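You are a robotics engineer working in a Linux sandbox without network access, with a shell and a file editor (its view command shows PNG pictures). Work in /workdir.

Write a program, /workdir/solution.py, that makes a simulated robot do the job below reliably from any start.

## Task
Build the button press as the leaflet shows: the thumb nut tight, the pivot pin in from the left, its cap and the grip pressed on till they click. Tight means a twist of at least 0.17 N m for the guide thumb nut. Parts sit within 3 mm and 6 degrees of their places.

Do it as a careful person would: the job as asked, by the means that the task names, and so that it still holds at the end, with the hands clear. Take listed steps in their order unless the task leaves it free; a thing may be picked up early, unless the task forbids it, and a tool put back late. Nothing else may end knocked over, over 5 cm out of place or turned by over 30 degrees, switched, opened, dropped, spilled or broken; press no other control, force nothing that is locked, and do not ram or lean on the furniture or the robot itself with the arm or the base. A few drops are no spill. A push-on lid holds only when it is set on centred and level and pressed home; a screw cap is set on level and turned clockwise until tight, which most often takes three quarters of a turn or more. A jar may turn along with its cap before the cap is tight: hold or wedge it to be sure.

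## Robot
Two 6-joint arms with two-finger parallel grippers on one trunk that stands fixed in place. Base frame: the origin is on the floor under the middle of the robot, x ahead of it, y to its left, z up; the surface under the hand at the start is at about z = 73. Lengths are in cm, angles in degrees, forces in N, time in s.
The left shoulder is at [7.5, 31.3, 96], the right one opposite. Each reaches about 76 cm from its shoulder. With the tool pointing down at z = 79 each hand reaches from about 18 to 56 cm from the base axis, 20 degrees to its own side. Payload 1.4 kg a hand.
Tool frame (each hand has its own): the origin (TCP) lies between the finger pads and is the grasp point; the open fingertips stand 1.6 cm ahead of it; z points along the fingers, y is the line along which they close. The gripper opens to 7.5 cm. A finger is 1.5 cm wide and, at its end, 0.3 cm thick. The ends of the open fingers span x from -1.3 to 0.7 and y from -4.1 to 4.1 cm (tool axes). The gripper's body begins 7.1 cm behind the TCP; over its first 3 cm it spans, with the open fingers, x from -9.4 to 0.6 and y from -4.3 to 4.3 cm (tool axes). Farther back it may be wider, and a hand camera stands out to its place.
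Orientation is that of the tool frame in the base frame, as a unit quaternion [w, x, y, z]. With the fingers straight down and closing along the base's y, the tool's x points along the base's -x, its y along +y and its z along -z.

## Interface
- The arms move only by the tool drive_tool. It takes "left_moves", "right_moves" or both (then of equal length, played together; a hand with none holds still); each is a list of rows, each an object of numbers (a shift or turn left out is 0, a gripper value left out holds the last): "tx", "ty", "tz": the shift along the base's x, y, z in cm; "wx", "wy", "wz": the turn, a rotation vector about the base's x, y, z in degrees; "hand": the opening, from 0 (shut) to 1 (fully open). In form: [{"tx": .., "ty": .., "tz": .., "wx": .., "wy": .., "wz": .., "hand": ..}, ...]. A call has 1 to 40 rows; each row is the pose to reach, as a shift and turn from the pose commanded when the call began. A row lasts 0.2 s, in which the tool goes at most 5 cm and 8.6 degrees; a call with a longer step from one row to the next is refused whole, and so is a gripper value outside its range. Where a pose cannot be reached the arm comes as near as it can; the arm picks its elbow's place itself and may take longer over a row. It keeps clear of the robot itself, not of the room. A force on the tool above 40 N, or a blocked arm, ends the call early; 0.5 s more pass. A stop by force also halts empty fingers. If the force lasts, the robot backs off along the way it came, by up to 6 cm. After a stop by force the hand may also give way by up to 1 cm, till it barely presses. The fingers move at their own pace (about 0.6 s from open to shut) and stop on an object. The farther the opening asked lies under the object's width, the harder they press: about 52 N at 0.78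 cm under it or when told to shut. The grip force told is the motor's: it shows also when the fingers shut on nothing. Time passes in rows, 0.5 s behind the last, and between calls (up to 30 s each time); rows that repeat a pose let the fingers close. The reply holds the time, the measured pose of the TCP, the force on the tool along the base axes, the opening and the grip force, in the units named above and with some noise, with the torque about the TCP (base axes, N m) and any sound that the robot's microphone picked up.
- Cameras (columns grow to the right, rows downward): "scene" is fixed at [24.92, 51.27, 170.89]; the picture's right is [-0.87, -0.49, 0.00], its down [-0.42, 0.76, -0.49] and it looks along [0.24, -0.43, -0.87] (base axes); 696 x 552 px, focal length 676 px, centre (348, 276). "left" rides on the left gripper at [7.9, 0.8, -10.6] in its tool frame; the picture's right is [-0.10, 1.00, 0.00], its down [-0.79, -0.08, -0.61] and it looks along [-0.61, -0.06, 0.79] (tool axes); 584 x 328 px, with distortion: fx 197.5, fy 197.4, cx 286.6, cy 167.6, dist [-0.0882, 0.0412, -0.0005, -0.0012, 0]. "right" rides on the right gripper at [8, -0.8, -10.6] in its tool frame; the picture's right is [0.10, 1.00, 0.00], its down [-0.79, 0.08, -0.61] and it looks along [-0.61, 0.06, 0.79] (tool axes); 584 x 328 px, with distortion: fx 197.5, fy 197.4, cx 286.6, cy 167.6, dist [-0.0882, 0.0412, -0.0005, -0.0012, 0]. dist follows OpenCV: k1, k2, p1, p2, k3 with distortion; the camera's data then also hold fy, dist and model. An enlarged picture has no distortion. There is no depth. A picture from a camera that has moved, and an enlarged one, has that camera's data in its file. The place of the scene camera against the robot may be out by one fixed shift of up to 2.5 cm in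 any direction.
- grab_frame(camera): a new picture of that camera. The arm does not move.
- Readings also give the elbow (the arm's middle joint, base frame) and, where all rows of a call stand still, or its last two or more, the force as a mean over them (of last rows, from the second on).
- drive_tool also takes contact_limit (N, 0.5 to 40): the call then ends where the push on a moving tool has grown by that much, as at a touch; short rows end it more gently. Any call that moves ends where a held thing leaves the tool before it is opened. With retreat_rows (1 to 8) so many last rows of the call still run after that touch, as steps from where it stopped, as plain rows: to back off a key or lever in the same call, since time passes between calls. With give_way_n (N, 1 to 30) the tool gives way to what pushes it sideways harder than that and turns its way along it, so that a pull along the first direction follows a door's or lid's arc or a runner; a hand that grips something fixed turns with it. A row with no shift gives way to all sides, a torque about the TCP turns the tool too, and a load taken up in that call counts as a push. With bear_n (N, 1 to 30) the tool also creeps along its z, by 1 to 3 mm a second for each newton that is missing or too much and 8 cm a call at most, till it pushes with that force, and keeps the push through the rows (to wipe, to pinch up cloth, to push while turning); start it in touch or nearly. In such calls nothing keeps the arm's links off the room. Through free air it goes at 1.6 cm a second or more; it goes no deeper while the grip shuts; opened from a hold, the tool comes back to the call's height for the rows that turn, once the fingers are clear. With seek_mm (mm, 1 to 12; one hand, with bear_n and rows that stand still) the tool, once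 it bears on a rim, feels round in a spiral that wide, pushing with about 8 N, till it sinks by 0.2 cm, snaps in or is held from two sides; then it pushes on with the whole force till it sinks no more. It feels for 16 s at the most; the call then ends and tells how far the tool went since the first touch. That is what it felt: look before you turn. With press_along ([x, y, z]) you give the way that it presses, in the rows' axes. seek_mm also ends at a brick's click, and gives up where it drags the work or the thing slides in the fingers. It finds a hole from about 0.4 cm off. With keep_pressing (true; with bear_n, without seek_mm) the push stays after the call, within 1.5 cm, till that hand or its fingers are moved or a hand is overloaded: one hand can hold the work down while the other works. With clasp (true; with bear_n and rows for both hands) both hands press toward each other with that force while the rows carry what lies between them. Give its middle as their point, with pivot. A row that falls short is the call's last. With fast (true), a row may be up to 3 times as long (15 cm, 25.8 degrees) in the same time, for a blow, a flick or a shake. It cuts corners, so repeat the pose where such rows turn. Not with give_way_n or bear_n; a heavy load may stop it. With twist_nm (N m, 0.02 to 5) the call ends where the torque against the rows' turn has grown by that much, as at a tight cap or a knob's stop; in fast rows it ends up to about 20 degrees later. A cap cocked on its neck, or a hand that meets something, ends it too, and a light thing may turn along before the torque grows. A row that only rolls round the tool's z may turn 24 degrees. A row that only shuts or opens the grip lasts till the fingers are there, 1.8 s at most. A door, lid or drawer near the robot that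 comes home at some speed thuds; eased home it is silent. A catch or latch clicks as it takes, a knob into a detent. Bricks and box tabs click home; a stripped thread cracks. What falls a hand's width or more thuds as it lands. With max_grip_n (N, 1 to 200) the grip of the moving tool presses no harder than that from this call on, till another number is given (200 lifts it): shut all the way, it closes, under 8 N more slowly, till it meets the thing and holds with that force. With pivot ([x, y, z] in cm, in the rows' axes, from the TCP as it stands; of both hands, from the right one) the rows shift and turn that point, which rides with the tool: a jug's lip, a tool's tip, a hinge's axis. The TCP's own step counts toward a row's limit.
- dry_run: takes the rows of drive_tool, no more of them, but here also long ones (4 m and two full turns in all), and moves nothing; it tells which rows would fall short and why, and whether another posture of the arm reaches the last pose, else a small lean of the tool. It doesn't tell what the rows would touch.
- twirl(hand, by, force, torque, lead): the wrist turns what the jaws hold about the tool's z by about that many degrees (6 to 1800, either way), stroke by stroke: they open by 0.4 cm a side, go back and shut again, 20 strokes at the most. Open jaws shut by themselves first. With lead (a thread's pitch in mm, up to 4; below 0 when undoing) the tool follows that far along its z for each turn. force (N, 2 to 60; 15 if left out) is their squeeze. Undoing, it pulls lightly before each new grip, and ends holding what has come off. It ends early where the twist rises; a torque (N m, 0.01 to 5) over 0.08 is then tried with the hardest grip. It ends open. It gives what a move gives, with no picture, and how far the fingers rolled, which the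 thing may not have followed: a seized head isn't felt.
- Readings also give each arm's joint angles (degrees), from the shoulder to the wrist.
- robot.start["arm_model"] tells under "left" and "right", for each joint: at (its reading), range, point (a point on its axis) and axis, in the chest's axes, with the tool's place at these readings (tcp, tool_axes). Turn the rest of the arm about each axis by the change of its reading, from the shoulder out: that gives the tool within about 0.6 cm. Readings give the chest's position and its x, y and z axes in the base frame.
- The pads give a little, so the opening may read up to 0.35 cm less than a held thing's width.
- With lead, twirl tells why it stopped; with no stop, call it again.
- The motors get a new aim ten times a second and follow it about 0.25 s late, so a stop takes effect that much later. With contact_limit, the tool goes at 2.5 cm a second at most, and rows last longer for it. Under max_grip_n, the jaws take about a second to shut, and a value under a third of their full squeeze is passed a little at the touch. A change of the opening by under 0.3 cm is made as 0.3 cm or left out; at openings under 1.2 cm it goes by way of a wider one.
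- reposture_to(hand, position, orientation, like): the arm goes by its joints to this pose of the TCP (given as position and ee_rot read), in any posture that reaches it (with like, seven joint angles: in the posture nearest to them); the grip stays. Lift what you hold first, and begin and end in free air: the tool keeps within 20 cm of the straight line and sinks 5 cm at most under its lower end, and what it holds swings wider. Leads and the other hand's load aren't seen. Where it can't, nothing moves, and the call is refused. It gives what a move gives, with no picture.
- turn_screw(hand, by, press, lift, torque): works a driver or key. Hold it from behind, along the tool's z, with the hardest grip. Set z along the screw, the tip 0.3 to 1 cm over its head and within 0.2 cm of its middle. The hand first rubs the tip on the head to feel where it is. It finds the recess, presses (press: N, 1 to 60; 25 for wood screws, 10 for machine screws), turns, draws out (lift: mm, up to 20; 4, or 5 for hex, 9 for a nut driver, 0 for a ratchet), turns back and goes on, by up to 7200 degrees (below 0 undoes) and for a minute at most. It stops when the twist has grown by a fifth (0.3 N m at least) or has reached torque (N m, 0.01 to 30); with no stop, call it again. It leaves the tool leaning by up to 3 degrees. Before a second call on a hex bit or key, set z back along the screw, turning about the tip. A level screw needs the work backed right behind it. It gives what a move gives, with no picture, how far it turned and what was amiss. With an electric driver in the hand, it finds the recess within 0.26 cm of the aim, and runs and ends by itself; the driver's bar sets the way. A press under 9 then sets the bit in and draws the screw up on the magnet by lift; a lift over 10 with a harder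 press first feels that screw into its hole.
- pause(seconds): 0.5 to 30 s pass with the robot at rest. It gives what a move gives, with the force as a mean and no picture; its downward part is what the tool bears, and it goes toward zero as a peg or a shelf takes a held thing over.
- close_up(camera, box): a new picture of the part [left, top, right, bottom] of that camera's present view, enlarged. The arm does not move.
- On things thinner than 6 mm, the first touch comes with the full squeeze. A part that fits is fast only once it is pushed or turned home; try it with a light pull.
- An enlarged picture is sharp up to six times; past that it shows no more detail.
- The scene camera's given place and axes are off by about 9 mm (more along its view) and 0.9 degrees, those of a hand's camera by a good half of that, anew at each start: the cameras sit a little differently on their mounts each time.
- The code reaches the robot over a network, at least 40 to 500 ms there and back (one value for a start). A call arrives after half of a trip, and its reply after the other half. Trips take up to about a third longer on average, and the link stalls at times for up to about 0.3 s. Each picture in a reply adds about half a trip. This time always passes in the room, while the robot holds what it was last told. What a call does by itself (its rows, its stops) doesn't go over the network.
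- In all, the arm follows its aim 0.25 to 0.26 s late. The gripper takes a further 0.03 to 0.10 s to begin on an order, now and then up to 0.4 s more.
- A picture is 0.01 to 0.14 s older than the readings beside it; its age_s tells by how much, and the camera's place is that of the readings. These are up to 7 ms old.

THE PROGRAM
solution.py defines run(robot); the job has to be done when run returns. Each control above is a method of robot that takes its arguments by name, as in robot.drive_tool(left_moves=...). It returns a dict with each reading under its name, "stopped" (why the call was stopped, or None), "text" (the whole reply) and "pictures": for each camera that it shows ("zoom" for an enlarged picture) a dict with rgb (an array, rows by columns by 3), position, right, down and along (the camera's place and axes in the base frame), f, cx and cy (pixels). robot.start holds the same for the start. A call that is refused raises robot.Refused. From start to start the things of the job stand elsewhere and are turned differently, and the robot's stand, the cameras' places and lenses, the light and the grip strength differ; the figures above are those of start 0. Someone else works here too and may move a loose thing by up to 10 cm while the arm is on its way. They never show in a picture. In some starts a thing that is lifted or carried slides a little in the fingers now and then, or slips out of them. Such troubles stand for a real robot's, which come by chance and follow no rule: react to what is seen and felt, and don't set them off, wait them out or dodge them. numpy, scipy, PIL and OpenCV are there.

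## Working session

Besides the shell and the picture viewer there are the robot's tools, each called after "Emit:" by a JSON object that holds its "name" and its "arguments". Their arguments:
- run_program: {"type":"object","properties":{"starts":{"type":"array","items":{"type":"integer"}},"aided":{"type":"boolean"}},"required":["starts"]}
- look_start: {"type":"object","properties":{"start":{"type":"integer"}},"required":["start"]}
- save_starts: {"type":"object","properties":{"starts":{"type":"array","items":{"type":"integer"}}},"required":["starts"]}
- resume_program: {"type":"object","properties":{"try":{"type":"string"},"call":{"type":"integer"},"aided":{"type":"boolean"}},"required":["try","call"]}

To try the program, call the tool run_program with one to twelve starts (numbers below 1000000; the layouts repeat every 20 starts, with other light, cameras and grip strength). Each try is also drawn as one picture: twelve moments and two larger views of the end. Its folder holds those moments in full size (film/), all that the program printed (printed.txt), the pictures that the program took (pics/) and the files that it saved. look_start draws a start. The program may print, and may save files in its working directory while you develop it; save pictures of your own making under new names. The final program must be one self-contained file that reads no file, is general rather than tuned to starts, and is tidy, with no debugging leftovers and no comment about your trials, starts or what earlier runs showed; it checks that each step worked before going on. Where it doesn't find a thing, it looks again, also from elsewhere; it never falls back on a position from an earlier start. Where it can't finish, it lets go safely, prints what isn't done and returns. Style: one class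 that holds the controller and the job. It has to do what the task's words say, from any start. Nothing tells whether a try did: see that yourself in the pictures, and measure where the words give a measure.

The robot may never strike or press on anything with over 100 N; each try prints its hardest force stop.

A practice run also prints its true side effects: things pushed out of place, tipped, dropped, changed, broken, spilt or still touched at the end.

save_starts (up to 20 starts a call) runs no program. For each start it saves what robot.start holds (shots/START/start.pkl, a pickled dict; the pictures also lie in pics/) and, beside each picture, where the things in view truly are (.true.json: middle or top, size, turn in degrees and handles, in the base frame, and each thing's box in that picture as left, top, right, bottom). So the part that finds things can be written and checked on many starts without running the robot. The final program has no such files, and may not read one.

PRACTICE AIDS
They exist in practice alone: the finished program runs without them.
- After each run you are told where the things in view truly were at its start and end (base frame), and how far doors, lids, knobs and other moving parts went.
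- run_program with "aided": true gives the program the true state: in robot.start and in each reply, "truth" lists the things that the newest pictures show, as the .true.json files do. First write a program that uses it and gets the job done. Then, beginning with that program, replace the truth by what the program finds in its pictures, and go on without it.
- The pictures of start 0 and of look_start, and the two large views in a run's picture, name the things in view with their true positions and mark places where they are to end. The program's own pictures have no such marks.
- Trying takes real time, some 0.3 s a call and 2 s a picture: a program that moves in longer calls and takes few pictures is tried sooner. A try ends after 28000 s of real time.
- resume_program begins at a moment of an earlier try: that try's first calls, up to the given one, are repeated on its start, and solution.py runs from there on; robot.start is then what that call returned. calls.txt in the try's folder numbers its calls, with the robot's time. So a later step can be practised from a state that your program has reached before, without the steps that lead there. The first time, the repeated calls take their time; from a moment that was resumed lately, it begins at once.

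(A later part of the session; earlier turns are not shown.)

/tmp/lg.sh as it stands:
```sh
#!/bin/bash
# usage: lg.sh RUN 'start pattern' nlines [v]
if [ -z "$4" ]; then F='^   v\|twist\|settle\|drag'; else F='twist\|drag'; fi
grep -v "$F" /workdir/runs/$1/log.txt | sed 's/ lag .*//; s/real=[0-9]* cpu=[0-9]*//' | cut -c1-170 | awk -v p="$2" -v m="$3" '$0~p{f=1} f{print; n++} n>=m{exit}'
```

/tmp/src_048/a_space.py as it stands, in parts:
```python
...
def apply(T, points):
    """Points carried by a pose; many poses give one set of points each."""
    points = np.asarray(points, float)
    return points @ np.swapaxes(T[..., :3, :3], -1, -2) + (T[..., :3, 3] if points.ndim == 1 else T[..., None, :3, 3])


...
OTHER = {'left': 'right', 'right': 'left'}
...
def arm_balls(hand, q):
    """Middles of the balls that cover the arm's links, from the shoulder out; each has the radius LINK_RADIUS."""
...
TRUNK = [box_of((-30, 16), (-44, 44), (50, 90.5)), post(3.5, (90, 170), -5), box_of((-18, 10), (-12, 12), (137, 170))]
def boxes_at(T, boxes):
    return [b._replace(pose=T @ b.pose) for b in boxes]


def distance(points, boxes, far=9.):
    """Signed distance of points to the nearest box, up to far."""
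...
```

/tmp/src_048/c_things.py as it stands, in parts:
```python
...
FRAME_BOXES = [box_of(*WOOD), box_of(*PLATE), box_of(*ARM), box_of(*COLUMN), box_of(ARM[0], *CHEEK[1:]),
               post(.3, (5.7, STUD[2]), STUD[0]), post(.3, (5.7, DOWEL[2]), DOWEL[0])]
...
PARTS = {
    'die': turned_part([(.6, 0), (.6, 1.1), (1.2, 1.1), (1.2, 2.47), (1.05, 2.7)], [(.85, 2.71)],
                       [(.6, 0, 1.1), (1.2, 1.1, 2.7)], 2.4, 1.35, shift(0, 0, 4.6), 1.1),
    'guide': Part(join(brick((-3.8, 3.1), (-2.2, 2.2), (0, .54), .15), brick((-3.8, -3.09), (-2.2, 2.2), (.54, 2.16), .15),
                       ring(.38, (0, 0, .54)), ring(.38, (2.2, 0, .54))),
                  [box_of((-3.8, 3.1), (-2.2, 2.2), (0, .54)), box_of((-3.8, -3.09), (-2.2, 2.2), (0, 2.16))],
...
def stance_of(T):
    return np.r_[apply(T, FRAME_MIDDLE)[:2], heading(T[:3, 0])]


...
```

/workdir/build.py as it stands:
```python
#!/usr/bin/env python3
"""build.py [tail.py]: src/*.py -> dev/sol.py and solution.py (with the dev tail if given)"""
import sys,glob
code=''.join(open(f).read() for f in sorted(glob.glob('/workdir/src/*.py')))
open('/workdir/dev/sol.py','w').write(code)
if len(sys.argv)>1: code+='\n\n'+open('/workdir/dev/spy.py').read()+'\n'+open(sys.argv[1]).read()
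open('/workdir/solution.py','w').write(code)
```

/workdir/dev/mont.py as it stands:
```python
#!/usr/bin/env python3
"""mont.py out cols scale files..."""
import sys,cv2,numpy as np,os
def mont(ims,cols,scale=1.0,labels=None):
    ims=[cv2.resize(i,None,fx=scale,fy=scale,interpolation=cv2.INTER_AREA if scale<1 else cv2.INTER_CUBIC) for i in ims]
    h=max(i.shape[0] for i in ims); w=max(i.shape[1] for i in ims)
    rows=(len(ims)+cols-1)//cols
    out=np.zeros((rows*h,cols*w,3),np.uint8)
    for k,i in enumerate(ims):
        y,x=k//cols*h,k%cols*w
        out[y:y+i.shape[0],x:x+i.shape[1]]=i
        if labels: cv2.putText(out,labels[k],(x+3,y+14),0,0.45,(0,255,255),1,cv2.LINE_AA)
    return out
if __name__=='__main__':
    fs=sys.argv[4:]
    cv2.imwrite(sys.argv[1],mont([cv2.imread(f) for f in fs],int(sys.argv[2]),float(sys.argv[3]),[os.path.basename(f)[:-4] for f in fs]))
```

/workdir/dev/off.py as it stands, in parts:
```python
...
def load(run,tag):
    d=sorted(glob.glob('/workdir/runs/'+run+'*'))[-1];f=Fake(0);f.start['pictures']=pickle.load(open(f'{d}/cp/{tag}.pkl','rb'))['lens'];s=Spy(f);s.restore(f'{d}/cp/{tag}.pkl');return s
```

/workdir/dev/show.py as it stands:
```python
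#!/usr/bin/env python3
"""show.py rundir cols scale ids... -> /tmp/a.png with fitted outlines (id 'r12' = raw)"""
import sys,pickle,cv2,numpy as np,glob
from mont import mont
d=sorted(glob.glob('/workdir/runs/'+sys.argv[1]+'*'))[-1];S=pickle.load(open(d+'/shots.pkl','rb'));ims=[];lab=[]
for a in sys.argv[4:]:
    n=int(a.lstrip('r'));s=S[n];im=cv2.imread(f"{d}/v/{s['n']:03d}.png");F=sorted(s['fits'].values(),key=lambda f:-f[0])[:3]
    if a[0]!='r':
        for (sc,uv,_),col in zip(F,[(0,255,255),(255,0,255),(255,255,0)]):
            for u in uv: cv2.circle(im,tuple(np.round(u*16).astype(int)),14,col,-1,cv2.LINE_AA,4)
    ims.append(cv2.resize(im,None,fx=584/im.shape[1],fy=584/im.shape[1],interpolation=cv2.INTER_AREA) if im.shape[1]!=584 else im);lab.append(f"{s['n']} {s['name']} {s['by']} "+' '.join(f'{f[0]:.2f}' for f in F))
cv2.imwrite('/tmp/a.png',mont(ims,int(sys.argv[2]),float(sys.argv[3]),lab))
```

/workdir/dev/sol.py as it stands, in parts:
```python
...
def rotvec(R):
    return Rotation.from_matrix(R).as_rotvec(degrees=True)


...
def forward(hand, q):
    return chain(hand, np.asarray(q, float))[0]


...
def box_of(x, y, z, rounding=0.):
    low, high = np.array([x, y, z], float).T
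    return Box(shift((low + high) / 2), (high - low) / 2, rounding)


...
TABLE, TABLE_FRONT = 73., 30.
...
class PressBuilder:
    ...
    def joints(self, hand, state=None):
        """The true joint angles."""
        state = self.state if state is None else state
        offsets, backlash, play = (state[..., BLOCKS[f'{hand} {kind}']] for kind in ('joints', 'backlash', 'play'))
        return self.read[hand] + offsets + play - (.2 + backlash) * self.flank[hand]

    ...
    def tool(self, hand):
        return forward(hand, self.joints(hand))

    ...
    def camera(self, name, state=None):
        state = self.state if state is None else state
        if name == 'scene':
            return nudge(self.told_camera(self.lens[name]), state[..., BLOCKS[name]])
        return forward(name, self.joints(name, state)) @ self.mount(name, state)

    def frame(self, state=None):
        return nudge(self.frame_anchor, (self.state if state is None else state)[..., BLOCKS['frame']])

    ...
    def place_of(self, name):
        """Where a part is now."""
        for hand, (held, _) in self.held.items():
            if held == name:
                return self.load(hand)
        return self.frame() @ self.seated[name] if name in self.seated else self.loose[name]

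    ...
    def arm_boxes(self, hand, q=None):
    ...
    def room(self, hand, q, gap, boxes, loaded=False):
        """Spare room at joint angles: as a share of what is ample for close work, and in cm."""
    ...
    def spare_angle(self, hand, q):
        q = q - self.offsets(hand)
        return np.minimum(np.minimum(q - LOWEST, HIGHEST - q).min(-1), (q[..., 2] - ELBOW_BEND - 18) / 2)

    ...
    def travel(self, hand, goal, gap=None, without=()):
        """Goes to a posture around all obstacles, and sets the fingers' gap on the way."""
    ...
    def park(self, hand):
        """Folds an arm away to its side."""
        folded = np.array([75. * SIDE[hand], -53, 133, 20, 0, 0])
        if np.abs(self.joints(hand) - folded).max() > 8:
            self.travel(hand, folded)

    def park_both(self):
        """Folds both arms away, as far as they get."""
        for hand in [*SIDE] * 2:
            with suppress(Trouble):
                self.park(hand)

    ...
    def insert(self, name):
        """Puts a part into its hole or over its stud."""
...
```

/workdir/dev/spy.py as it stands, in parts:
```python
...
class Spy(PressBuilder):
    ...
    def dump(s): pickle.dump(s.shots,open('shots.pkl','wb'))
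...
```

```bash
cd /workdir; grep -n "TROUBLE\|forget" runs/048_start134/log.txt | cut -c1-150; /tmp/lg.sh 048_start134 'STEP grip' 75 v | grep -v "frame ok" | cut -c1-130
```

```text
310:[#851 t=1001 real=1408 cpu=269] enter TROUBLE the guide does not go in
311:[#851 t=1001 real=1408 cpu=269] TROUBLE guide the guide does not go in
935:[#1813 t=2306 real=2973 cpu=373] leave TROUBLE the grip is beside its place
936:[#1813 t=2306 real=2973 cpu=373] TROUBLE grip the grip is beside its place
1017:[#1921 t=2417 real=3145 cpu=385] leave TROUBLE the grip is beside its place
1018:[#1921 t=2417 real=3145 cpu=385] TROUBLE grip the grip is beside its place
1186:[#2167 t=2676 real=3528 cpu=421] centre_lever TROUBLE the right hand was stopped on its way
1187:[#2167 t=2676 real=3528 cpu=421] TROUBLE grip the right hand was stopped on its way
1219:[#2207 t=2724 real=3562 cpu=426] centre_lever TROUBLE the right hand was stopped on its way
1220:[#2207 t=2724 real=3562 cpu=426] TROUBLE grip the right hand was stopped on its way
[#1534 t=2079 ] STEP grip
[#1534 t=2079 ] plan grip right 35 w 2.18 skew -15 cost 1.6 (array([ 61.96, -55.  ]), array([-0. ,  1. ,  0.1]))
   v832 grip loose 0.71 [ 0.03 -0.12  0.  ]
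   v833 grip loose 0.74 [-0.02 -0.06  0.04]
   settle in 3
   v834 right held True 0.66 [ 0.05 -0.09  0.05] [-0.17 -0.05 -0.01]
[#1545 t=2095 ] take right grip True gap 2.06 [-34.  67.  61.  13.  34.  34.]
   v835 right held True 0.71 [ 0.04  0.05 -0.06] [-0.15  0.12  0.01]
[#1551 t=2108 ] set_down ['right'] None
[#1551 t=2108 ] plan grip right 45 w 2.18 skew 0 cost 0.1 None
   v836 grip loose 0.75 [ 0.43 -0.41  0.07]
   v837 grip loose 0.76 [-0.05  0.06  0.04]
   settle in 3
   v838 right held True 0.78 [ 0.   -0.05  0.1 ] [ 0.22 -0.56 -0.29]
[#1563 t=2121 ] take right grip True gap 2.08 [-19.  62.  65.  17. -20. -32.]
   v840 right held True 0.70 [ 0.02 -0.06 -0.02] [-0.08 -0.   -0.12]
   v841 right focus lever None 0.00 [ 0.03 -0.07 -0.1   0.7  -0.05  0.07]
   v843 left held True 0.49 [ 0.01 -0.1  -0.02] [-0.48 -0.02  0.15]
   v844 left focus lever True 0.52 [ 0.04 -0.06 -0.3   0.65 -0.03  2.09]
   settle in 4
   v846 right held True 0.71 [ 0.01 -0.   -0.01] [ 0.01 -0.   -0.11]
   v847 right focus lever None 0.00 [ 0.04 -0.06 -0.3   0.65 -0.03  2.09]
   v849 left held True 0.53 [-0.   -0.    0.02] [0.   0.02 0.02]
   v850 left focus lever True 0.80 [ 0.04 -0.05 -0.34  0.55 -0.03  2.64]
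   settle in 4
   #1587 put_grip [-0.02  0.24  4.28] -> [-0.15 -0.97  3.9  -2.48  1.1  -0.37]
   v852 right held True 0.71 [ 0.   -0.   -0.01] [ 0.05  0.   -0.11]
   v853 right focus lever True 0.67 [ 0.01 -0.08 -0.1   0.38 -0.06  0.25]
   v855 left held True 0.55 [ 0.   -0.01 -0.02] [-0.15 -0.03  0.03]
   v856 left focus lever True 0.57 [-0.   -0.03 -0.09  0.35 -0.09  0.49]
   settle in 4
   v858 right held True 0.73 [0.01 0.   0.01] [ 0.06  0.01 -0.11]
   v859 right focus lever None 0.00 [-0.   -0.03 -0.09  0.34 -0.1   0.49]
   v861 left held True 0.53 [ 0.    0.01 -0.01] [-0.13 -0.01  0.01]
   v862 left focus lever True 0.77 [-0.01 -0.17 -0.13  0.59 -0.06  1.46]
   v864 right held True 0.70 [-0. -0. -0.] [-0.   -0.   -0.02]
   v865 right focus lever None 0.00 [-0.01 -0.17 -0.13  0.59 -0.05  1.46]
   v867 left held True 0.53 [-0.    0.01  0.01] [ 0.01  0.02 -0.  ]
   v868 left focus lever True 0.77 [-0.02 -0.3  -0.16  0.67 -0.02  2.11]
   settle in 4
   #1618 put_grip [0.1  0.01 4.24] -> [-0.07 -0.45  3.52 -1.69  0.86  0.13]
   v870 right held True 0.72 [-0. -0. -0.] [ 0.04  0.01 -0.05]
   v871 right focus lever None 0.00 [-0.02 -0.3  -0.16  0.67 -0.02  2.11]
   v873 left held True 0.52 [ 0.   -0.02 -0.  ] [-0.08 -0.01  0.01]
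   v874 left focus lever None 0.00 [-0.02 -0.3  -0.16  0.67 -0.02  2.11]
   #1625 lower [-0.03 -0.39  3.62] -> [-0.34 -0.6   3.5  -1.46  1.07 -0.39]
   #1626 rock [-0.34 -0.6   3.5 ] -> [ 0.13 -0.51  3.65 -0.99  0.4   0.35]
   #1627 lower [ 0.13 -0.51  3.65] -> [-0.15 -0.88  3.59 -2.04  1.43 -0.05]
[#1627 t=2177 ] lower ['right'] False
   v876 right held True 0.71 [-0.   -0.01 -0.  ] [ 0.09  0.01 -0.09]
   v877 right focus lever True 0.67 [-0.04 -0.31 -0.07  0.18 -0.02 -0.31]
   v879 left held True 0.51 [-0.01  0.03  0.  ] [-0.07 -0.    0.1 ]
   v880 left focus lever True 0.69 [-0.06 -0.59 -0.1   0.58 -0.01  0.47]
   settle in 4
   v882 right held True 0.67 [ 0.01 -0.    0.02] [ 0.06  0.   -0.09]
   v883 right focus lever None 0.00 [-0.06 -0.59 -0.1   0.57 -0.02  0.47]
   v885 left held True 0.52 [-0.   -0.01  0.01] [0.02 0.   0.03]
   v886 left focus lever True 0.75 [-0.06 -0.59 -0.13  0.58 -0.    0.04]
   settle in 4
```

```bash
cd /workdir; sed -n '/STEP grip/,$p' runs/048_start134/log.txt | grep -v "^   v\|settle" | sed 's/ lag .*//; s/real=[0-9]* cpu=[0-9]*//' | cut -c1-150 | sed -n 14,70p; cd dev; python show.py 048_start134 4 0.68 844 850 853 868 877 880 886 874
```

```text
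   #1657 lower [-0.18 -0.43  3.36] -> [-0.37 -0.66  3.26 -1.65  0.83 -0.52]
   #1658 rock [-0.37 -0.66  3.26] -> [ 0.1  -0.29  3.26 -0.35  0.21 -0.09]
   #1659 lower [ 0.1  -0.29  3.26] -> [-0.35 -0.59  3.24 -1.97  1.27 -0.83]
[#1659 t=2201 ] lower ['right'] False
   #1683 put_grip [-0.05 -0.05  4.32] -> [ 0.27 -0.29  3.13 -0.62 -0.45  0.53]
   #1711 put_grip [0.07 0.04 4.19] -> [ 0.18 -0.43  3.59 -1.26  0.25  0.24]
   #1723 put_grip [0.09 0.04 4.21] -> [ 0.06 -0.58  3.6  -1.55  0.4   0.35]
   #1757 put_grip [-0.04 -0.03  4.41] -> [-0.04  0.01  3.03 -0.22 -0.15  0.17]
   #1764 lower [-0.38  0.2   3.15] -> [-0.57 -0.24  3.02 -1.56  1.21 -0.85]
   #1765 rock [-0.57 -0.24  3.02] -> [-0.09 -0.13  3.09 -0.06  0.1  -0.08]
   #1766 lower [-0.09 -0.13  3.09] -> [-0.42 -0.5   3.04 -1.72  1.21 -0.84]
[#1766 t=2279 ] lower ['right'] False
   #1799 put_grip [-0.03 -0.17  4.39] -> [ 0.04 -0.12  3.17 -0.22 -0.1  -0.09]
   #1806 lower [-0.13  0.16  3.2 ] -> [-0.16  1.36  1.1   3.44 -0.36  0.03]
   #1807 lower [-0.16  1.36  1.1 ] -> [ 0.05  1.51 -0.67  2.41 -0.57  0.42]
[#1807 t=2306 ] lower ['right'] True
[#1813 t=2306 ] leave TROUBLE the grip is beside its place
[#1813 t=2306 ] TROUBLE grip the grip is beside its place
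[#1820 t=2322 ] set_down ['right'] None
[#1820 t=2322 ] recover [Trouble('the grip is beside its place')] None
[#1824 t=2335 ] survey 2 pics; sought [] errors {'block': 2.1, 'grip': 1.5} frame [ 46.12 -13.95 -86.83] ([45.9, -15.5], -89.0, 0)
[#1824 t=2335 ] STEP grip
[#1824 t=2335 ] plan grip right 40 w 2.18 skew 0 cost 0.8 None
[#1833 t=2350 ] take right grip True gap 2.06 [-24.  23. 138.  12.  45.  86.]
   #1885 put_grip [-0.15  0.17  4.25] -> [-0.08 -0.21  3.62 -0.18  1.67  1.32]
   #1901 put_grip [ 0.04 -0.    4.37] -> [ 0.01 -0.05  3.16  0.01  0.14  0.13]
   #1908 lower [-0.07 -0.03  3.14] -> [ 0.    0.01  2.38 -0.12  0.23  0.03]
   #1909 lower [0.   0.01 2.38] -> [ 0.1  -0.22  1.68 -0.57 -0.08  0.31]
   #1910 lower [ 0.1  -0.22  1.68] -> [ 0.18 -0.52  1.65 -0.74  1.62  1.81]
   #1911 rock [ 0.18 -0.52  1.65] -> [ 0.23 -0.21  1.17 -0.47 -1.53 -0.23]
   ! #1912 drive_tool None ['right hand out of reach, approached as far as the arm can: row 3 (row 3: the arm would meet the other arm; short by 0.5 c
   #1913 lower [ 0.23 -0.21  1.17] -> [ 0.24 -0.32  0.43 -0.72 -0.8  -0.19]
   ! #1914 drive_tool None ['right hand out of reach, approached as far as the arm can: row 2 (row 2: the arm would meet the other arm; short by 0.8 c
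   #1915 lower [ 0.24 -0.32  0.43] -> [ 0.23 -0.33  0.4  -0.67 -0.73 -0.13]
[#1915 t=2417 ] lower ['right'] False
[#1921 t=2417 ] leave TROUBLE the grip is beside its place
[#1921 t=2417 ] TROUBLE grip the grip is beside its place
[#1928 t=2435 ] set_down ['right'] None
[#1928 t=2435 ] recover [Trouble('the grip is beside its place')] None
[#1932 t=2448 ] survey 2 pics; sought [] errors {'block': 2.1, 'grip': 1.6} frame [ 46.12 -13.94 -86.82] ([45.9, -15.5], -89.0, 0)
[#1932 t=2448 ] STEP grip
[#1932 t=2448 ] plan grip right 90 w 2.18 skew 0 cost 0.3 None
[#1941 t=2463 ] take right grip True gap 2.06 [  4.  31. 119.  33.  -4.  59.]
   #1959 put_grip [-0.02 -0.03  4.35] -> [-0.26 -0.26  4.09 -2.53 -0.97 -0.34]
   #1987 put_grip [-0.01 -0.01  4.42] -> [-0.3  -0.29  4.11 -2.85 -1.01 -0.11]
   #2006 put_grip [-0.03 -0.02  4.35] -> [-0.06 -0.15  4.09 -3.04 -1.58 -0.21]
   #2026 put_grip [-0.01 -0.03  4.32] -> [-0.03 -0.24  4.1  -2.82 -1.04 -0.22]
   #2058 put_grip [0.   0.05 4.35] -> [-0.04 -0.17  3.93 -2.29 -1.14 -0.16]
   #2081 put_grip [ 0.05 -0.03  4.38] -> [ 0.05 -0.12  3.93 -2.56 -1.06 -0.15]
   #2113 put_grip [-0.1   0.09  4.44] -> [ 0.13 -0.13  3.08 -0.16  0.3   0.45]
   #2120 lower [-0.04 -0.12  3.15] -> [ 0.14 -0.05  1.53  1.77  0.42  0.36]
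   #2121 lower [ 0.14 -0.05  1.53] -> [ 0.16 -0.16  0.15  1.43  0.69  0.22]
   #2122 lower [ 0.16 -0.16  0.15] -> [ 0.11 -0.21  0.04 -0.28  0.05 -0.17]
[#2122 t=2595 ] lower ['right'] True
[#2131 t=2600 ] leave ['right'] None
[#2135 t=2610 ] see_seated ['grip'] True
   press True l at [ -0.47 -13.55  22.69] q [ -82.   36.   92.   33.   60. -100.] maxlead [6.7 0.2 1.6 2.  5.3 1.3] r at [11.05 -4.98  5.04] q [  4.  
```

View /tmp/a.png

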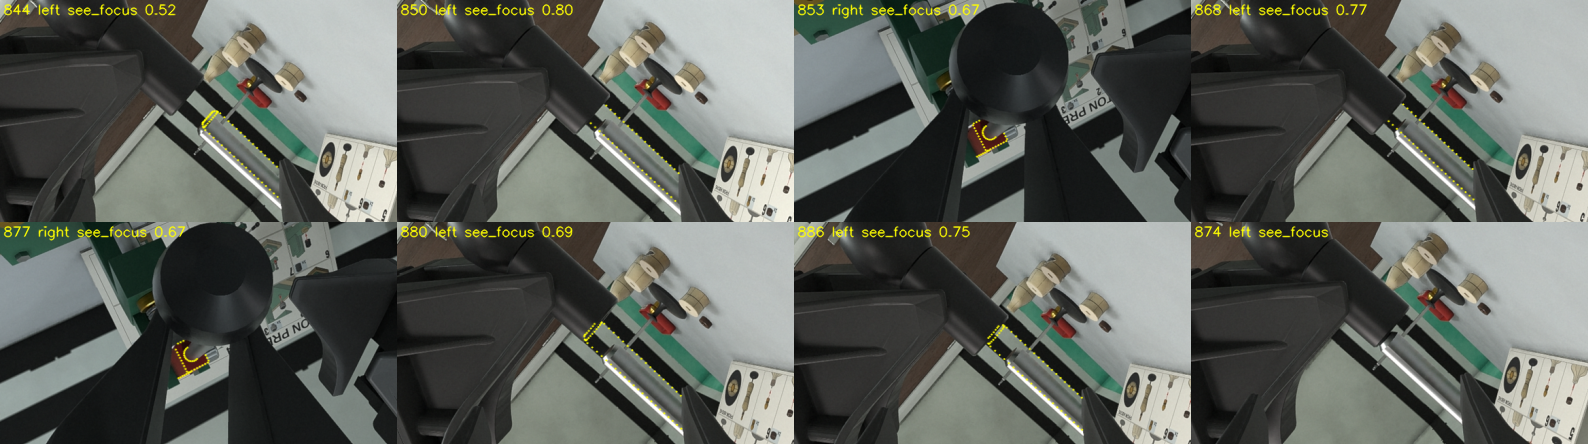

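```bash
cd /workdir; grep -h -B0 "other arm" runs/04[678]_start*/log.txt | wc -l; grep -c "other arm" runs/04[678]_start*/log.txt | grep -v ":0"; sed -n '/#2135/,/#2167/p' runs/048_start134/log.txt | grep -v "^   v" | cut -c1-330; cat dev/off.py
```

```text
77
runs/046_start94/log.txt:9
runs/048_start103/log.txt:3
runs/048_start124/log.txt:2
runs/048_start128/log.txt:3
runs/048_start134/log.txt:32
runs/048_start87/log.txt:3
[#2135 t=2610 real=3414 cpu=415] see_seated ['grip'] True
   settle in 4
   press True l at [ -0.47 -13.55  22.69] q [ -82.   36.   92.   33.   60. -100.] maxlead [6.7 0.2 1.6 2.  5.3 1.3] r at [11.05 -4.98  5.04] q [  4.  31. 114.  36.   0. -61.] maxlead [0.2 4.8 2.3 3.1 4.9 0.2]
   press True l at [ -0.33 -13.63  22.68] q [-83.  37.  91.  34.  60. -99.] maxlead [8.  0.6 1.9 2.2 6.1 1.1] r at [11.1  -4.99  5.04] q [  4.  31. 114.  37.   0. -61.] maxlead [0.1 6.4 3.1 4.1 6.5 0.3]
   ! #2152 drive_tool None ['heard: snap']
   press True l at [ -0.79 -13.09  22.7 ] q [ -82.   36.   92.   33.   60. -101.] maxlead [9.2 0.6 1.4 3.  6.7 1.6] r at [10.39 -5.1   5.06] q [  5.  31. 114.  36.   2. -61.] maxlead [0.3 5.5 3.8 4.9 8.  0.4]
[#2152 t=2653 real=3504 cpu=417] press ['left', 'right'] None
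[#2156 t=2658 real=3514 cpu=417] snap_grip [] True
[#2161 t=2664 real=3522 cpu=420] see_seated ['grip'] True
   ! #2162 drive_tool None ['right hand out of reach, approached as far as the arm can: row 18 (row 18: the arm would meet the other arm; short by 0.6 cm and 1.0 degrees)']
   ! #2164 drive_tool None ['right hand out of reach, approached as far as the arm can: row 1 (row 1: the arm would meet the other arm; short by 1.2 cm and 2.0 degrees)']
   ! #2166 drive_tool None ['right hand out of reach, approached as far as the arm can: row 1 (row 1: the arm would meet the other arm; short by 1.2 cm and 2.0 degrees)']
[#2167 t=2676 real=3528 cpu=421] CHECKPOINT fail_travel_2167 call 2167
"""offline builder from saved starts (true layout)"""
import sys,pickle,json,time,glob
__name0=__name__
G={'__name__':'offline'}
exec(open('/workdir/dev/sol.py').read()+'\n'+open('/workdir/dev/spy.py').read(),G)
globals().update({k:v for k,v in G.items() if not k.startswith('__')})
from lay import truth
class Fake:
    Refused=Exception
    def __init__(s,n): s.start=pickle.load(open(f'/workdir/shots/{n}/start.pkl','rb'))
def make(n):
    s=Spy(Fake(n));s.robot.truth={k:dict(v,centre=v.get('centre',v.get('middle'))) for k,v in truth(n).items()}
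    s.frame_anchor=s.true_frame();s.true_parts()
    if 'block' not in s.loose: a,b=s.loose['pin'][:3,3],s.loose['die'][:3,3];s.loose['block']=pose(turn(2,heading(b-a)),[*a[:2],73])
    for h in SIDE: s.read[h]=np.array([50.*SIDE[h],-55,135,45,0,0])
    return s
def at(x,y,yaw): return pose(turn(2,yaw),[x,y,73])@shift(-FRAME_MIDDLE)
def load(run,tag):
    d=sorted(glob.glob('/workdir/runs/'+run+'*'))[-1];f=Fake(0);f.start['pictures']=pickle.load(open(f'{d}/cp/{tag}.pkl','rb'))['lens'];s=Spy(f);s.restore(f'{d}/cp/{tag}.pkl');return s
```

```bash
cd /workdir/dev; export OMP_NUM_THREADS=1; python ../build.py dev/full.py 2>/dev/null || (cd ..; python build.py dev/full.py); cat > /tmp/aa.py <<'E'
import sys;sys.path.insert(0,'/workdir/dev')
from off import *
import os
for f in sorted(glob.glob('/workdir/runs/04[68]_start*/cp/fail_travel*')):
    run=f.split('/')[3];tag=os.path.basename(f)[:-4]
    s=load(run,tag);h=s.args[0];o=OTHER[h]
    a,b=arm_balls(h,s.joints(h)),arm_balls(o,s.joints(o))
    A=np.r_[a,apply(s.tool(h),[(-4.4,0,-15),(-4.4,0,-8),(0,0,0),(8,0,-11.5)])];B=np.r_[b,apply(s.tool(o),[(-4.4,0,-15),(-4.4,0,-8),(0,0,0),(8,0,-11.5)])]
    D=np.linalg.norm(A[:,None]-B,axis=2);i,j=np.unravel_index(D.argmin(),D.shape)
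    print(run,tag,h,'room',s.room(h,s.joints(h),s.gap[h],s.arm_boxes(o))[1].round(1),s.room(o,s.joints(o),s.gap[o],s.arm_boxes(h))[1].round(1),'goal',s.room(h,s.args[1],s.gap[h],s.arm_boxes(o))[1].round(1),i,j,D.min().round(1),s.joints(h).round(),s.joints(o).round())
E
python /tmp/aa.py; grep -n "def arm_balls" -B3 -A16 ../src/a_space.py; grep -n "LINK_RADIUS =" ../src/*.py; grep -h "other arm" /workdir/runs/048_start{124,87,103,128}/log.txt /workdir/runs/046_start94/log.txt | cut -c1-260
```

```text
046_start89 fail_travel_102 right room 4.2 4.2 goal 4.2 0 5 45.7 [-21.  32. 104.  42.  -5. -71.] [ 74. -53. 134.  19.   1.   0.]
046_start89 fail_travel_202 right room 4.2 4.2 goal 4.2 1 5 45.7 [-20.  30.  96.  34.  33. -95.] [ 74. -53. 134.  19.   1.   0.]
046_start94 fail_travel_1091 left room 3.0 4.2 goal 0.1 13 2 12.5 [-91.  46.  58.  80.  56. -73.] [  3.  30. 115.  35.  -0. -68.]
048_start103 fail_travel_902 left room 4.0 4.2 goal 2.8 11 7 14.5 [-77.  34.  67.  71.  39. -99.] [-74. -54. 134.  19.  -1.  -0.]
048_start110 fail_travel_100 right room 4.2 4.2 goal 4.2 5 6 36.7 [33. 48. 84. 49.  0. 55.] [ 76. -54. 133.  20.  -1.  -0.]
048_start128 fail_travel_1036 left room 4.2 4.2 goal 2.3 12 5 15.1 [ -75.   20.   89.   61.   38. -103.] [-76. -52. 133.  21.   1.   0.]
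048_start134 fail_travel_2167 right room 2.3 2.2 goal -1.8 2 13 11.6 [-66. -33.  93.  46.  -0.  -2.] [-85.  36.  90.  41.  61. -94.]
048_start134 fail_travel_2173 left room 2.3 2.4 goal 4.2 13 2 11.7 [-85.  36.  89.  42.  61. -95.] [-66. -33.  93.  46.  -0.  -2.]
048_start134 fail_travel_2179 right room 2.0 2.0 goal -1.8 2 13 11.4 [-70. -33.  90.  47.  -1.  -1.] [-85.  36.  89.  42.  61. -95.]
048_start134 fail_travel_2185 left room 2.0 2.0 goal 4.2 13 2 11.4 [-85.  36.  89.  42.  61. -95.] [-70. -33.  90.  47.  -0.  -1.]
048_start134 fail_travel_2191 right room 1.9 2.0 goal -1.9 2 13 11.4 [-73. -32.  85.  49.  -2.   0.] [-85.  36.  89.  42.  61. -95.]
048_start134 fail_travel_2207 right room 1.9 2.0 goal -1.8 2 13 11.4 [-72. -33.  87.  47.   0.  -0.] [-85.  36.  89.  42.  61. -95.]
048_start134 fail_travel_2213 left room 2.0 1.9 goal 4.2 13 2 11.5 [-85.  36.  90.  43.  61. -95.] [-72. -33.  87.  47.   0.  -0.]
048_start134 fail_travel_2219 right room 1.9 1.9 goal -1.9 2 13 11.4 [-74. -32.  84.  49.  -0.  -0.] [-85.  36.  90.  43.  61. -95.]
048_start134 fail_travel_2225 left room 1.9 1.8 goal 4.2 13 2 11.4 [-85.  36.  89.  43.  61. -94.] [-74. -32.  84.  49.  -0.  -0.]
048_start134 fail_travel_2231 right room 1.8 2.0 goal -1.9 2 13 11.4 [-75. -32.  83.  49.   0.  -0.] [-85.  35.  90.  43.  61. -95.]
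048_start87 fail_travel_930 left room 4.2 4.2 goal 4.0 17 3 12.7 [-75.  36.  55.  72.  52.  74.] [-75. -53. 134.  20.  -0.   0.]
197-    return np.array(rows + [(8.7, .8 * SIDE[hand], -11.7, 2.1, 1)])
198-
199-
200:def arm_balls(hand, q):
201-    """Middles of the balls that cover the arm's links, from the shoulder out; each has the radius LINK_RADIUS."""
202-    _, shoulder, elbow, cuff, wrist = chain(hand, q)
203-    crook = elbow - FOREARM_OFFSET * (turn(2, q[..., 0]) @ turn(1, q[..., 1:3].sum(-1)))[..., 0]
204-    outward = (turn(2, q[..., 0]) @ turn(1, q[..., 1:4].sum(-1) - 180))[..., 0]
205-    return np.stack([shoulder + (elbow - shoulder) * f for f in np.linspace(0, 1, 6)]
206-                    + [crook + (cuff - crook) * f for f in np.linspace(0, 1, 6)] + [wrist, wrist + 4.5 * outward], -2)
207-
208-
209-LINK_RADIUS = 4.8
210-
211-# ---------------------------------------------------------------- obstacles
212-
213-Box = namedtuple('Box', 'pose half round')
214-
215-
216-def box_of(x, y, z, rounding=0.):
../src/a_space.py:209:LINK_RADIUS = 4.8
   ! #1507 drive_tool None ['left hand out of reach, approached as far as the arm can: row 6 (row 6: the arm would meet the other arm; short by 0.7 cm and 1.0 degrees)']
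   ! #1524 drive_tool None ['right hand out of reach, approached as far as the arm can: row 1 (row 1: the arm would meet the other arm; short by 1.0 cm and 1.0 degrees)']
   ! #925 drive_tool None ['left hand out of reach, approached as far as the arm can: row 28 (row 28: the arm would meet the other arm; short by 0.5 cm and 5.0 degrees)', 'the left forearm leant on something, up to 9 N']
   ! #927 drive_tool None ['left hand out of reach, approached as far as the arm can: row 5 (row 5: the arm would meet the other arm; short by 1.3 cm and 1.0 degrees)', 'the left forearm leant on something, up to 10 N']
   ! #929 drive_tool None ['left hand out of reach, approached as far as the arm can: row 3 (row 3: the arm would meet the other arm; short by 1.2 cm and 1.0 degrees)', 'the left forearm leant on something, up to 9 N']
   ! #897 drive_tool None ['left hand out of reach, approached as far as the arm can: row 40 (row 40: the arm would meet the other arm; short by 0.9 cm and 2.0 degrees)']
   ! #899 drive_tool None ['left hand out of reach, approached as far as the arm can: row 1 (row 1: the arm would meet the other arm; short by 0.5 cm and 1.0 degrees)']
   ! #901 drive_tool None ['left hand out of reach, approached as far as the arm can: row 1 (row 1: the arm would meet the other arm; short by 0.5 cm and 1.0 degrees)']
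   ! #1031 drive_tool None ['left hand out of reach, approached as far as the arm can: row 1 (row 1: the arm would meet the other arm; short by 0.4 cm and 1.0 degrees)', 'the left forearm leant on something, up to 11 N']
   ! #1033 drive_tool None ['left hand out of reach, approached as far as the arm can: row 3 (row 3: the arm would meet the other arm; short by 0.8 cm and 1.0 degrees)', 'the left forearm leant on something, up to 11 N']
   ! #1035 drive_tool None ['left hand out of reach, approached as far as the arm can: row 3 (row 3: the arm would meet the other arm; short by 0.7 cm and 1.0 degrees)', 'the left forearm leant on something, up to 10 N']
   ! #1105 drive_tool None ['left hand out of reach, approached as far as the arm can: row 8 (row 8: the arm would meet the other arm; short by 0.6 cm and 1.0 degrees)']
   ! #1110 drive_tool None ['left hand out of reach, approached as far as the arm can: row 3 (row 3: the arm would meet the other arm; short by 0.4 cm and 0.0 degrees)']
   ! #1112 drive_tool None ['left hand out of reach, approached as far as the arm can: row 1 (row 1: the arm would meet the other arm; short by 1.8 cm and 1.0 degrees)']
   ! #1114 drive_tool None ['left hand out of reach, approached as far as the arm can: row 1 (row 1: the arm would meet the other arm; short by 1.8 cm and 1.0 degrees)']
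   ! #1116 drive_tool None ['left hand out of reach, approached as far as the arm can: row 1 (row 1: the arm would meet the other arm; short by 2.0 cm and 1.0 degrees)']
   ! #1118 drive_tool None ['left hand out of reach, approached as far as the arm can: row 1 (row 1: the arm would meet the other arm; short by 2.0 cm and 1.0 degrees)']
   ! #1121 drive_tool None ['left hand out of reach, approached as far as the arm can: row 1 (row 1: the arm would meet the other arm; short by 1.6 cm and 2.0 degrees)']
   ! #1124 drive_tool None ['left hand out of reach, approached as far as the arm can: row 1 (row 1: the arm would meet the other arm; short by 1.6 cm and 3.0 degrees)']
   ! #1128 drive_tool None ['left hand out of reach, approached as far as the arm can: row 1 (row 1: the arm would meet the other arm; short by 0.6 cm and 1.0 degrees)']
```

```bash
cd /workdir/dev; export OMP_NUM_THREADS=1; cat > /tmp/aa2.py <<'E'
import sys;sys.path.insert(0,'/workdir/dev')
from off import *
for run,tag in (('048_start87','fail_travel_930'),('048_start103','fail_travel_902'),('048_start128','fail_travel_1036')):
    s=load(run,tag);h=s.args[0];o=OTHER[h]
    print(run,s.joints(h).round(),'goal',s.args[1].round(),'frame',stance_of(s.frame()))
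    a=arm_balls(h,s.joints(h));print(a[[0,5,6,11,12,13]].round(1).tolist(),'tool',s.tool(h)[:3,3],'cam',s.camera(h)[:3,3])
    print('other',arm_balls(o,s.joints(o))[[0,5,6,11,12,13]].round(1).tolist())
    for n,b in dict(trunk=TRUNK,frame=boxes_at(s.frame(),FRAME_BOXES),arm=s.arm_boxes(o),grip=boxes_at(s.place_of('grip'),PARTS['grip'].boxes)).items(): print(n,distance(a,b).round(1))
E
python /tmp/aa2.py; grep -n "TRUNK" ../src/a_space.py ../src/c_things.py; sed -n '/snap_grip/,/#930/p' ../runs/048_start87/log.txt | cut -c1-150; sed -n 186,198p ../src/a_space.py
```

```text
048_start87 [-75.  36.  55.  72.  52.  74.] goal [-76.  40.  60.  65.  53.  71.] frame [ 47.55 -15.15 -87.52]
[[6.5, 28.1, 96.0], [10.4, 13.1, 117.4], [10.5, 13.0, 123.4], [16.7, -10.7, 122.8], [17.2, -12.7, 115.7], [18.3, -16.9, 117.0]] tool [ 28.1  -12.56 102.44] cam [ 15.01 -12.85 102.28]
other [[6.5, -31.9, 96.0], [1.0, -11.5, 111.7], [0.7, -10.5, 117.6], [7.0, -33.8, 121.9], [8.9, -40.8, 120.6], [9.1, -41.5, 125.0]]
trunk [5.5 9.  9.  9.  9.  9.  9.  9.  9.  9.  9.  9.  9.  9. ]
frame [9. 9. 9. 9. 9. 9. 9. 9. 9. 9. 9. 9. 9. 9.]
arm [9. 9. 9. 9. 9. 9. 9. 9. 9. 9. 9. 9. 9. 9.]
grip [9. 9. 9. 9. 9. 9. 9. 9. 9. 9. 9. 9. 9. 9.]
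048_start103 [-77.  34.  67.  71.  39. -99.] goal [ -79.   36.   70.   67.   39. -101.] frame [ 47.82 -12.73 -86.91]
[[6.5, 28.1, 96.0], [9.8, 13.6, 117.8], [10.1, 12.4, 123.7], [15.6, -11.0, 118.8], [15.8, -11.9, 111.4], [16.8, -16.3, 112.0]] tool [ 29.7  -10.81 101.38] cam [ 29.52 -11.08 114.36]
other [[6.6, -31.9, 96.0], [0.6, -11.4, 111.5], [0.3, -10.4, 117.4], [7.0, -33.6, 121.6], [9.1, -40.6, 120.4], [9.3, -41.3, 124.9]]
trunk [5.5 9.  9.  9.  9.  9.  9.  9.  9.  9.  9.  9.  9.  9. ]
frame [9. 9. 9. 9. 9. 9. 9. 9. 9. 9. 9. 9. 9. 9.]
arm [9.  9.  9.  9.  9.  9.  9.  9.  9.  9.  8.8 9.  9.  9. ]
grip [9. 9. 9. 9. 9. 9. 9. 9. 9. 9. 9. 9. 9. 9.]
048_start128 [ -75.   20.   89.   61.   38. -103.] goal [ -78.   22.   93.   56.   39. -103.] frame [ 46.5   -7.98 -88.71]
[[6.5, 28.1, 96.0], [8.7, 19.4, 120.9], [9.2, 17.6, 126.5], [15.0, -4.9, 118.6], [15.4, -6.2, 111.3], [16.5, -10.5, 112.1]] tool [ 29.29  -5.49 101.2 ] cam [ 28.94  -5.83 114.69]
other [[6.5, -31.9, 96.0], [1.3, -11.7, 112.1], [1.1, -10.7, 118.0], [7.0, -34.1, 122.1], [8.8, -41.1, 120.6], [9.1, -42.0, 125.1]]
trunk [5.5 9.  9.  9.  9.  9.  9.  9.  9.  9.  9.  9.  9.  9. ]
frame [9. 9. 9. 9. 9. 9. 9. 9. 9. 9. 9. 9. 9. 9.]
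arm [9. 9. 9. 9. 9. 9. 9. 9. 9. 9. 9. 9. 9. 9.]
grip [9. 9. 9. 9. 9. 9. 9. 9. 9. 9. 9. 9. 9. 9.]
../src/a_space.py:229:TRUNK = [box_of((-30, 16), (-44, 44), (50, 90.5)), post(3.5, (90, 170), -5), box_of((-18, 10), (-12, 12), (137, 170))]
[#919 t=1594 real=1940 cpu=141] snap_grip [] True
   v429 left frame ok 0.51 [-0. -0.  0. -0.  0.  0.]
   v430 left focus grip True 0.77 [-0.13  0.15 -0.05 -0.46 -0.75  0.08]
[#923 t=1599 real=1945 cpu=142] see_seated ['grip'] True
   ! #925 drive_tool None ['left hand out of reach, approached as far as the arm can: row 28 (row 28: the arm would meet the other arm; short by 0.5 c
   ! #926 reposture_to None ['the left forearm leant on something, up to 7 N']
   ! #927 drive_tool None ['left hand out of reach, approached as far as the arm can: row 5 (row 5: the arm would meet the other arm; short by 1.3 cm 
   ! #928 reposture_to None ['the left forearm leant on something, up to 7 N']
   ! #929 drive_tool None ['left hand out of reach, approached as far as the arm can: row 3 (row 3: the arm would meet the other arm; short by 1.2 cm 
   ! #930 reposture_to None ['the left forearm leant on something, up to 9 N']
FINGER_EDGE = .65


def hand_balls(hand, gap):
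    """Balls that cover a hand: middle in tool axes, radius, and the spare room that counts as ample."""
    rows = [(x, side * (gap / 2 + y), z, .05 + .06 * (1.6 - z), .1 + .15 * (1.6 - z))
            for z, low, thick in FINGER for x in np.linspace(low, FINGER_EDGE, 2 + int(-low / 1.6))
            for y in (0, thick) for side in (-1, 1)]
    rows += [(x, y, z, .5, 1.2) for x in np.linspace(-9.4, .6, 5) for y in np.linspace(-4.3, 4.3, 5) for z in (-7.1, -10.1)]
    rows += [(-4.4, 0, z, 4, 1.5) for z in (-12, -15, -18)]
    rows += [(x, .09 * x * SIDE[hand], -12.4, 1, 1) for x in np.linspace(0, 7, 6)]
    return np.array(rows + [(8.7, .8 * SIDE[hand], -11.7, 2.1, 1)])
```

```bash
cd /workdir; grep -h "leant" runs/04[5678]_start*/log.txt | cut -c1-200 | grep -v "other arm" | sed 's/.*\[//' | sort | uniq -c | sort -rn | head; ls runs/048_start87/film; tail -3 runs/048_start87/calls.txt; sed -n 925,931p runs/048_start87/calls.txt
```

```text
      2 'the left forearm leant on something, up to 7 N']
      2 'the left forearm leant on something, up to 6 N']
      2 'the left forearm leant on something, up to 11 N']
      2 'the left forearm leant on something, up to 10 N']
      1 'the left forearm leant on something, up to 9 N']
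      1 'the left forearm leant on something, up to 5 N']
      1 'the left forearm leant on something, up to 4 N']
00_0s.png
01_57s.png
02_101s.png
03_162s.png
04_260s.png
05_402s.png
06_556s.png
07_772s.png
08_955s.png
09_1175s.png
10_1377s.png
11_1681s.png
957 1674.4 s close_up
958 1675.9 s close_up
959 1681.1 s drive_tool
925 1612.2 s drive_tool
926 1613.2 s reposture_to
927 1615.1 s drive_tool
928 1616.1 s reposture_to
929 1617.5 s drive_tool
930 1618.5 s reposture_to
931 1624.7 s drive_tool
```

```bash
cd /workdir; sed -n '/#930/,$p' runs/048_start87/log.txt | cut -c1-150 | head -30; python - <<'E'
import cv2
im=cv2.imread('/workdir/runs/048_start87/film/11_1681s.png');print(im.shape);cv2.imwrite('/tmp/a.png',im)
E
```

```text
   ! #930 reposture_to None ['the left forearm leant on something, up to 9 N']
[#930 t=1618 real=1955 cpu=142] CHECKPOINT fail_travel_930 call 930
[#930 t=1618 real=1955 cpu=142] centre_lever TROUBLE the left hand was stopped on its way
[#930 t=1618 real=1955 cpu=142] TROUBLE grip the left hand was stopped on its way
[#930 t=1618 real=1955 cpu=142] recover [Trouble('the left hand was stopped on its way')] None
   v431 scene frame ok 0.62 [ 0.  0.  0.  0. -0. -0.]
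   v433 block loose 0.76 [0.01 0.01 0.02]
[#934 t=1625 real=1964 cpu=145] survey 3 pics; sought [] errors {} frame [ 47.55 -15.15 -87.52] ([47.0, -15.3], -88.0, 0)
[#934 t=1625 real=1964 cpu=145] STEP grip
   v434 right frame ok 0.58 [ 0.01 -0.   -0.   -0.   -0.   -0.01]
   v435 right focus grip True 0.89 [-0.11  0.15 -0.06 -0.28 -0.43  0.08]
[#937 t=1635 real=1970 cpu=146] see_seated ['grip'] True
   v436 right frame ok 0.65 [-0.  0. -0.  0. -0.  0.]
   v437 right focus grip True 0.84 [-0.12  0.17 -0.03 -0.23 -0.37  0.08]
[#940 t=1639 real=1974 cpu=147] see_seated ['grip'] True
   v438 right frame ok 0.76 [-0.  0. -0. -0. -0. -0.]
   v439 right frame ok 0.66 [ 0.   -0.   -0.   -0.    0.   -0.01]
   v440 right focus grip True 0.65 [-0.06  0.2   0.01 -0.4  -0.01  0.08]
[#951 t=1659 real=1993 cpu=149] see_seated ['grip'] True
[#951 t=1659 real=1993 cpu=149] centre_lever [] None
[#951 t=1659 real=1993 cpu=149] DONE grip (array([  0.02, -11.  ,  22.6 ]), 90, 95.0)
[#951 t=1659 real=1993 cpu=149] CHECKPOINT grip call 951
   v441 scene frame ok 0.62 [ 0.  0.  0.  0. -0. -0.]
   v443 block loose 0.76 [ 0.   -0.01  0.01]
[#955 t=1665 real=2002 cpu=152] survey 3 pics; sought [] errors {} frame [ 47.55 -15.16 -87.53] ([47.0, -15.3], -88.0, 0)
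[#955 t=1665 real=2002 cpu=152] STEP die
   v444 right frame ok 0.54 [-0. -0. -0. -0. -0. -0.]
   v445 right focus die True 0.83 [-0.01  0.    0.01 -0.02 -0.09  0.  ]
[#958 t=1674 real=2008 cpu=153] see_seated ['die'] True
[#958 t=1674 real=2008 cpu=153] DONE die (array([-0.1 , -0.09,  5.9 ]), 0, 13.0)
(400, 640, 3)
```

View /tmp/a.png

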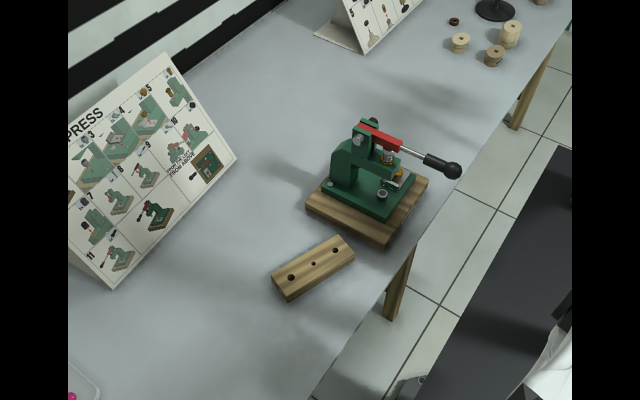

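```bash
cd /workdir; cat > /tmp/probe_aa.py <<'E'
def run(robot):
    import re
    s=PressBuilder(robot);rng=np.random.default_rng(1);out=[]
    s.fixtures=[box_of((TABLE_FRONT,120),(-60,60),(TABLE,TABLE+26))]
    s.park_both()
    r=robot.pause(seconds=.5);print({k:r[k] for k in r if 'elbow' in k or 'joint' in k})
    for qr in ([-75,-53,133,20,0,0],[-45,-53,133,20,0,0],[-60,-35,110,40,0,0],[0,10,90,50,0,0],[40,20,85,50,30,40],[60,20,80,60,-40,-90]):
        s.travel('right',np.array(qr,float))
        r=robot.pause(seconds=.5);print(r['right_elbow'],r['right_joint angles'],arm_balls('right',s.joints('right'))[5].round(1))
        a=np.array([0,0,90,50,0,0.]) if qr[0]<20 else np.array([30,-10,100,50,0,0.])
        s.travel('left',a);a=s.joints('left');n=0
        for _ in range(3000):
            b=rng.uniform([-100,-20,40,-30,-70,-110],[0,70,130,85,70,110])
            qs=np.linspace(a,b,41)[1:]
            rm=s.room('left',qs,7.5,s.arm_boxes('right'))[1];own=s.room('left',qs,7.5,TRUNK)[1]
            if rm.min()>2.5 or own.min()<2.5 or s.spare_angle('left',qs).min()<2: continue
            rows=forward('left',qs);o=s.aim['left']
            v=np.c_[rows[:,:3,3]-o[:3,3],rotvec(rows[:,:3,:3]@o[:3,:3].T)]
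            try: t=robot.dry_run(left_moves=[dict(zip(('tx','ty','tz','wx','wy','wz'),x)) for x in v.tolist()])['text']
            except robot.Refused as e: t='refused '+str(e)
            out.append((s.read['right'].copy(),qs,t));n+=1
            if n>=35: break
        s.park('left')
    pickle.dump(out,open('aa.pkl','wb'));print(out[0][2][:600])
E
python build.py /tmp/probe_aa.py
```

```text
(no output)
```

Emit:
{"name": "run_program", "arguments": {"starts": [5]}}

```text
start 5: the program ran to its end; ended at 131 s after 237 calls; force stops 0; side effects: none; picture: runs/050_start5/film.png
truly, at the start (base frame, cm): press frame middle [63.6, -10.0, 85.1], turned -15.0 degrees; lower die middle [61.2, 9.7, 76.4], turned -84.0 degrees; guide bush middle [33.8, 4.1, 74.8], turned -1.0 degrees; return spring middle [36.3, 32.0, 74.2], turned 33.0 degrees; press ram middle [46.9, 33.1, 78.0], turned -10.0 degrees; press lever middle [42.7, -19.4, 74.0], turned -5.0 degrees; pivot pin middle [60.6, 15.1, 77.0], turned -84.0 degrees; edge guide middle [52.9, -29.7, 74.1], turned -59.0 degrees; pivot cap middle [35.1, -29.2, 73.8], turned 150.0 degrees; lever grip middle [38.6, -41.7, 74.4], turned -132.0 degrees; guide thumb nut middle [43.2, -34.5, 73.9], turned -172.0 degrees; pink coat button middle [61.2, 58.2, 74.2], turned 146.0 degrees
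truly, at the end (base frame, cm): press frame middle [63.6, -10.0, 85.1], turned -15.0 degrees; lower die middle [61.2, 9.7, 76.4], turned -84.0 degrees; guide bush middle [33.8, 4.1, 74.8], turned -1.0 degrees; return spring middle [36.3, 32.0, 74.2], turned 33.0 degrees; press ram middle [46.9, 33.1, 78.0], turned -10.0 degrees; press lever middle [42.7, -19.4, 74.0], turned -5.0 degrees; pivot pin middle [60.6, 15.1, 77.0], turned -84.0 degrees; edge guide middle [52.9, -29.7, 74.1], turned -59.0 degrees; pivot cap middle [35.1, -29.2, 73.8], turned 150.0 degrees; lever grip middle [38.6, -41.7, 74.4], turned -132.0 degrees; guide thumb nut middle [43.2, -34.5, 73.9], turned -172.0 degrees; die block middle [60.6, 15.1, 74.6], turned -84.0 degrees
{'left_joint angles': [-75.1, -53.7, 0.0, 132.9, 20.5, 89.6, -0.3], 'left_elbow': [1.0, 11.41, 111.6], 'right_joint angles': [-75.4, -53.5, 0.0, 132.8, 20.4, 89.4, -0.1], 'right_elbow': [1.21, -11.4, 111.7]}
[1.09, -11.7, 112.1] [-75.0, -52.4, 0.0, 133.2, 20.0, 90.0, 0.0] [  1.1 -11.7 112.1]
[-7.72, -16.5, 111.69] [-44.4, -53.5, 0.0, 133.3, 19.6, 90.2, 0.0] [ -7.8 -16.6 111.7]
[-0.51, -18.7, 117.7] [-60.2, -34.6, 0.0, 110.4, 39.6, 89.9, 0.2] [ -0.6 -18.6 117.6]
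[12.5, -29.99, 122.01] [-0.1, 9.9, 0.0, 90.7, 49.8, 90.2, -0.3] [ 12.4 -30.  122. ]
[14.52, -22.78, 120.82] [40.2, 20.3, 0.0, 85.4, 49.6, 60.1, -39.5] [ 14.5 -22.8 120.8]
[11.59, -20.28, 120.79] [60.1, 20.3, 0.0, 80.5, 59.7, 130.0, 90.2] [ 11.5 -20.4 120.8]
left hand would fall short: row 33, 34, 35, 36, 37, 38, 39, 40 (row 33: the arm would meet the other arm; short by 0.6 cm and 1.0 degrees; no clear posture reaches the last pose from here)
```

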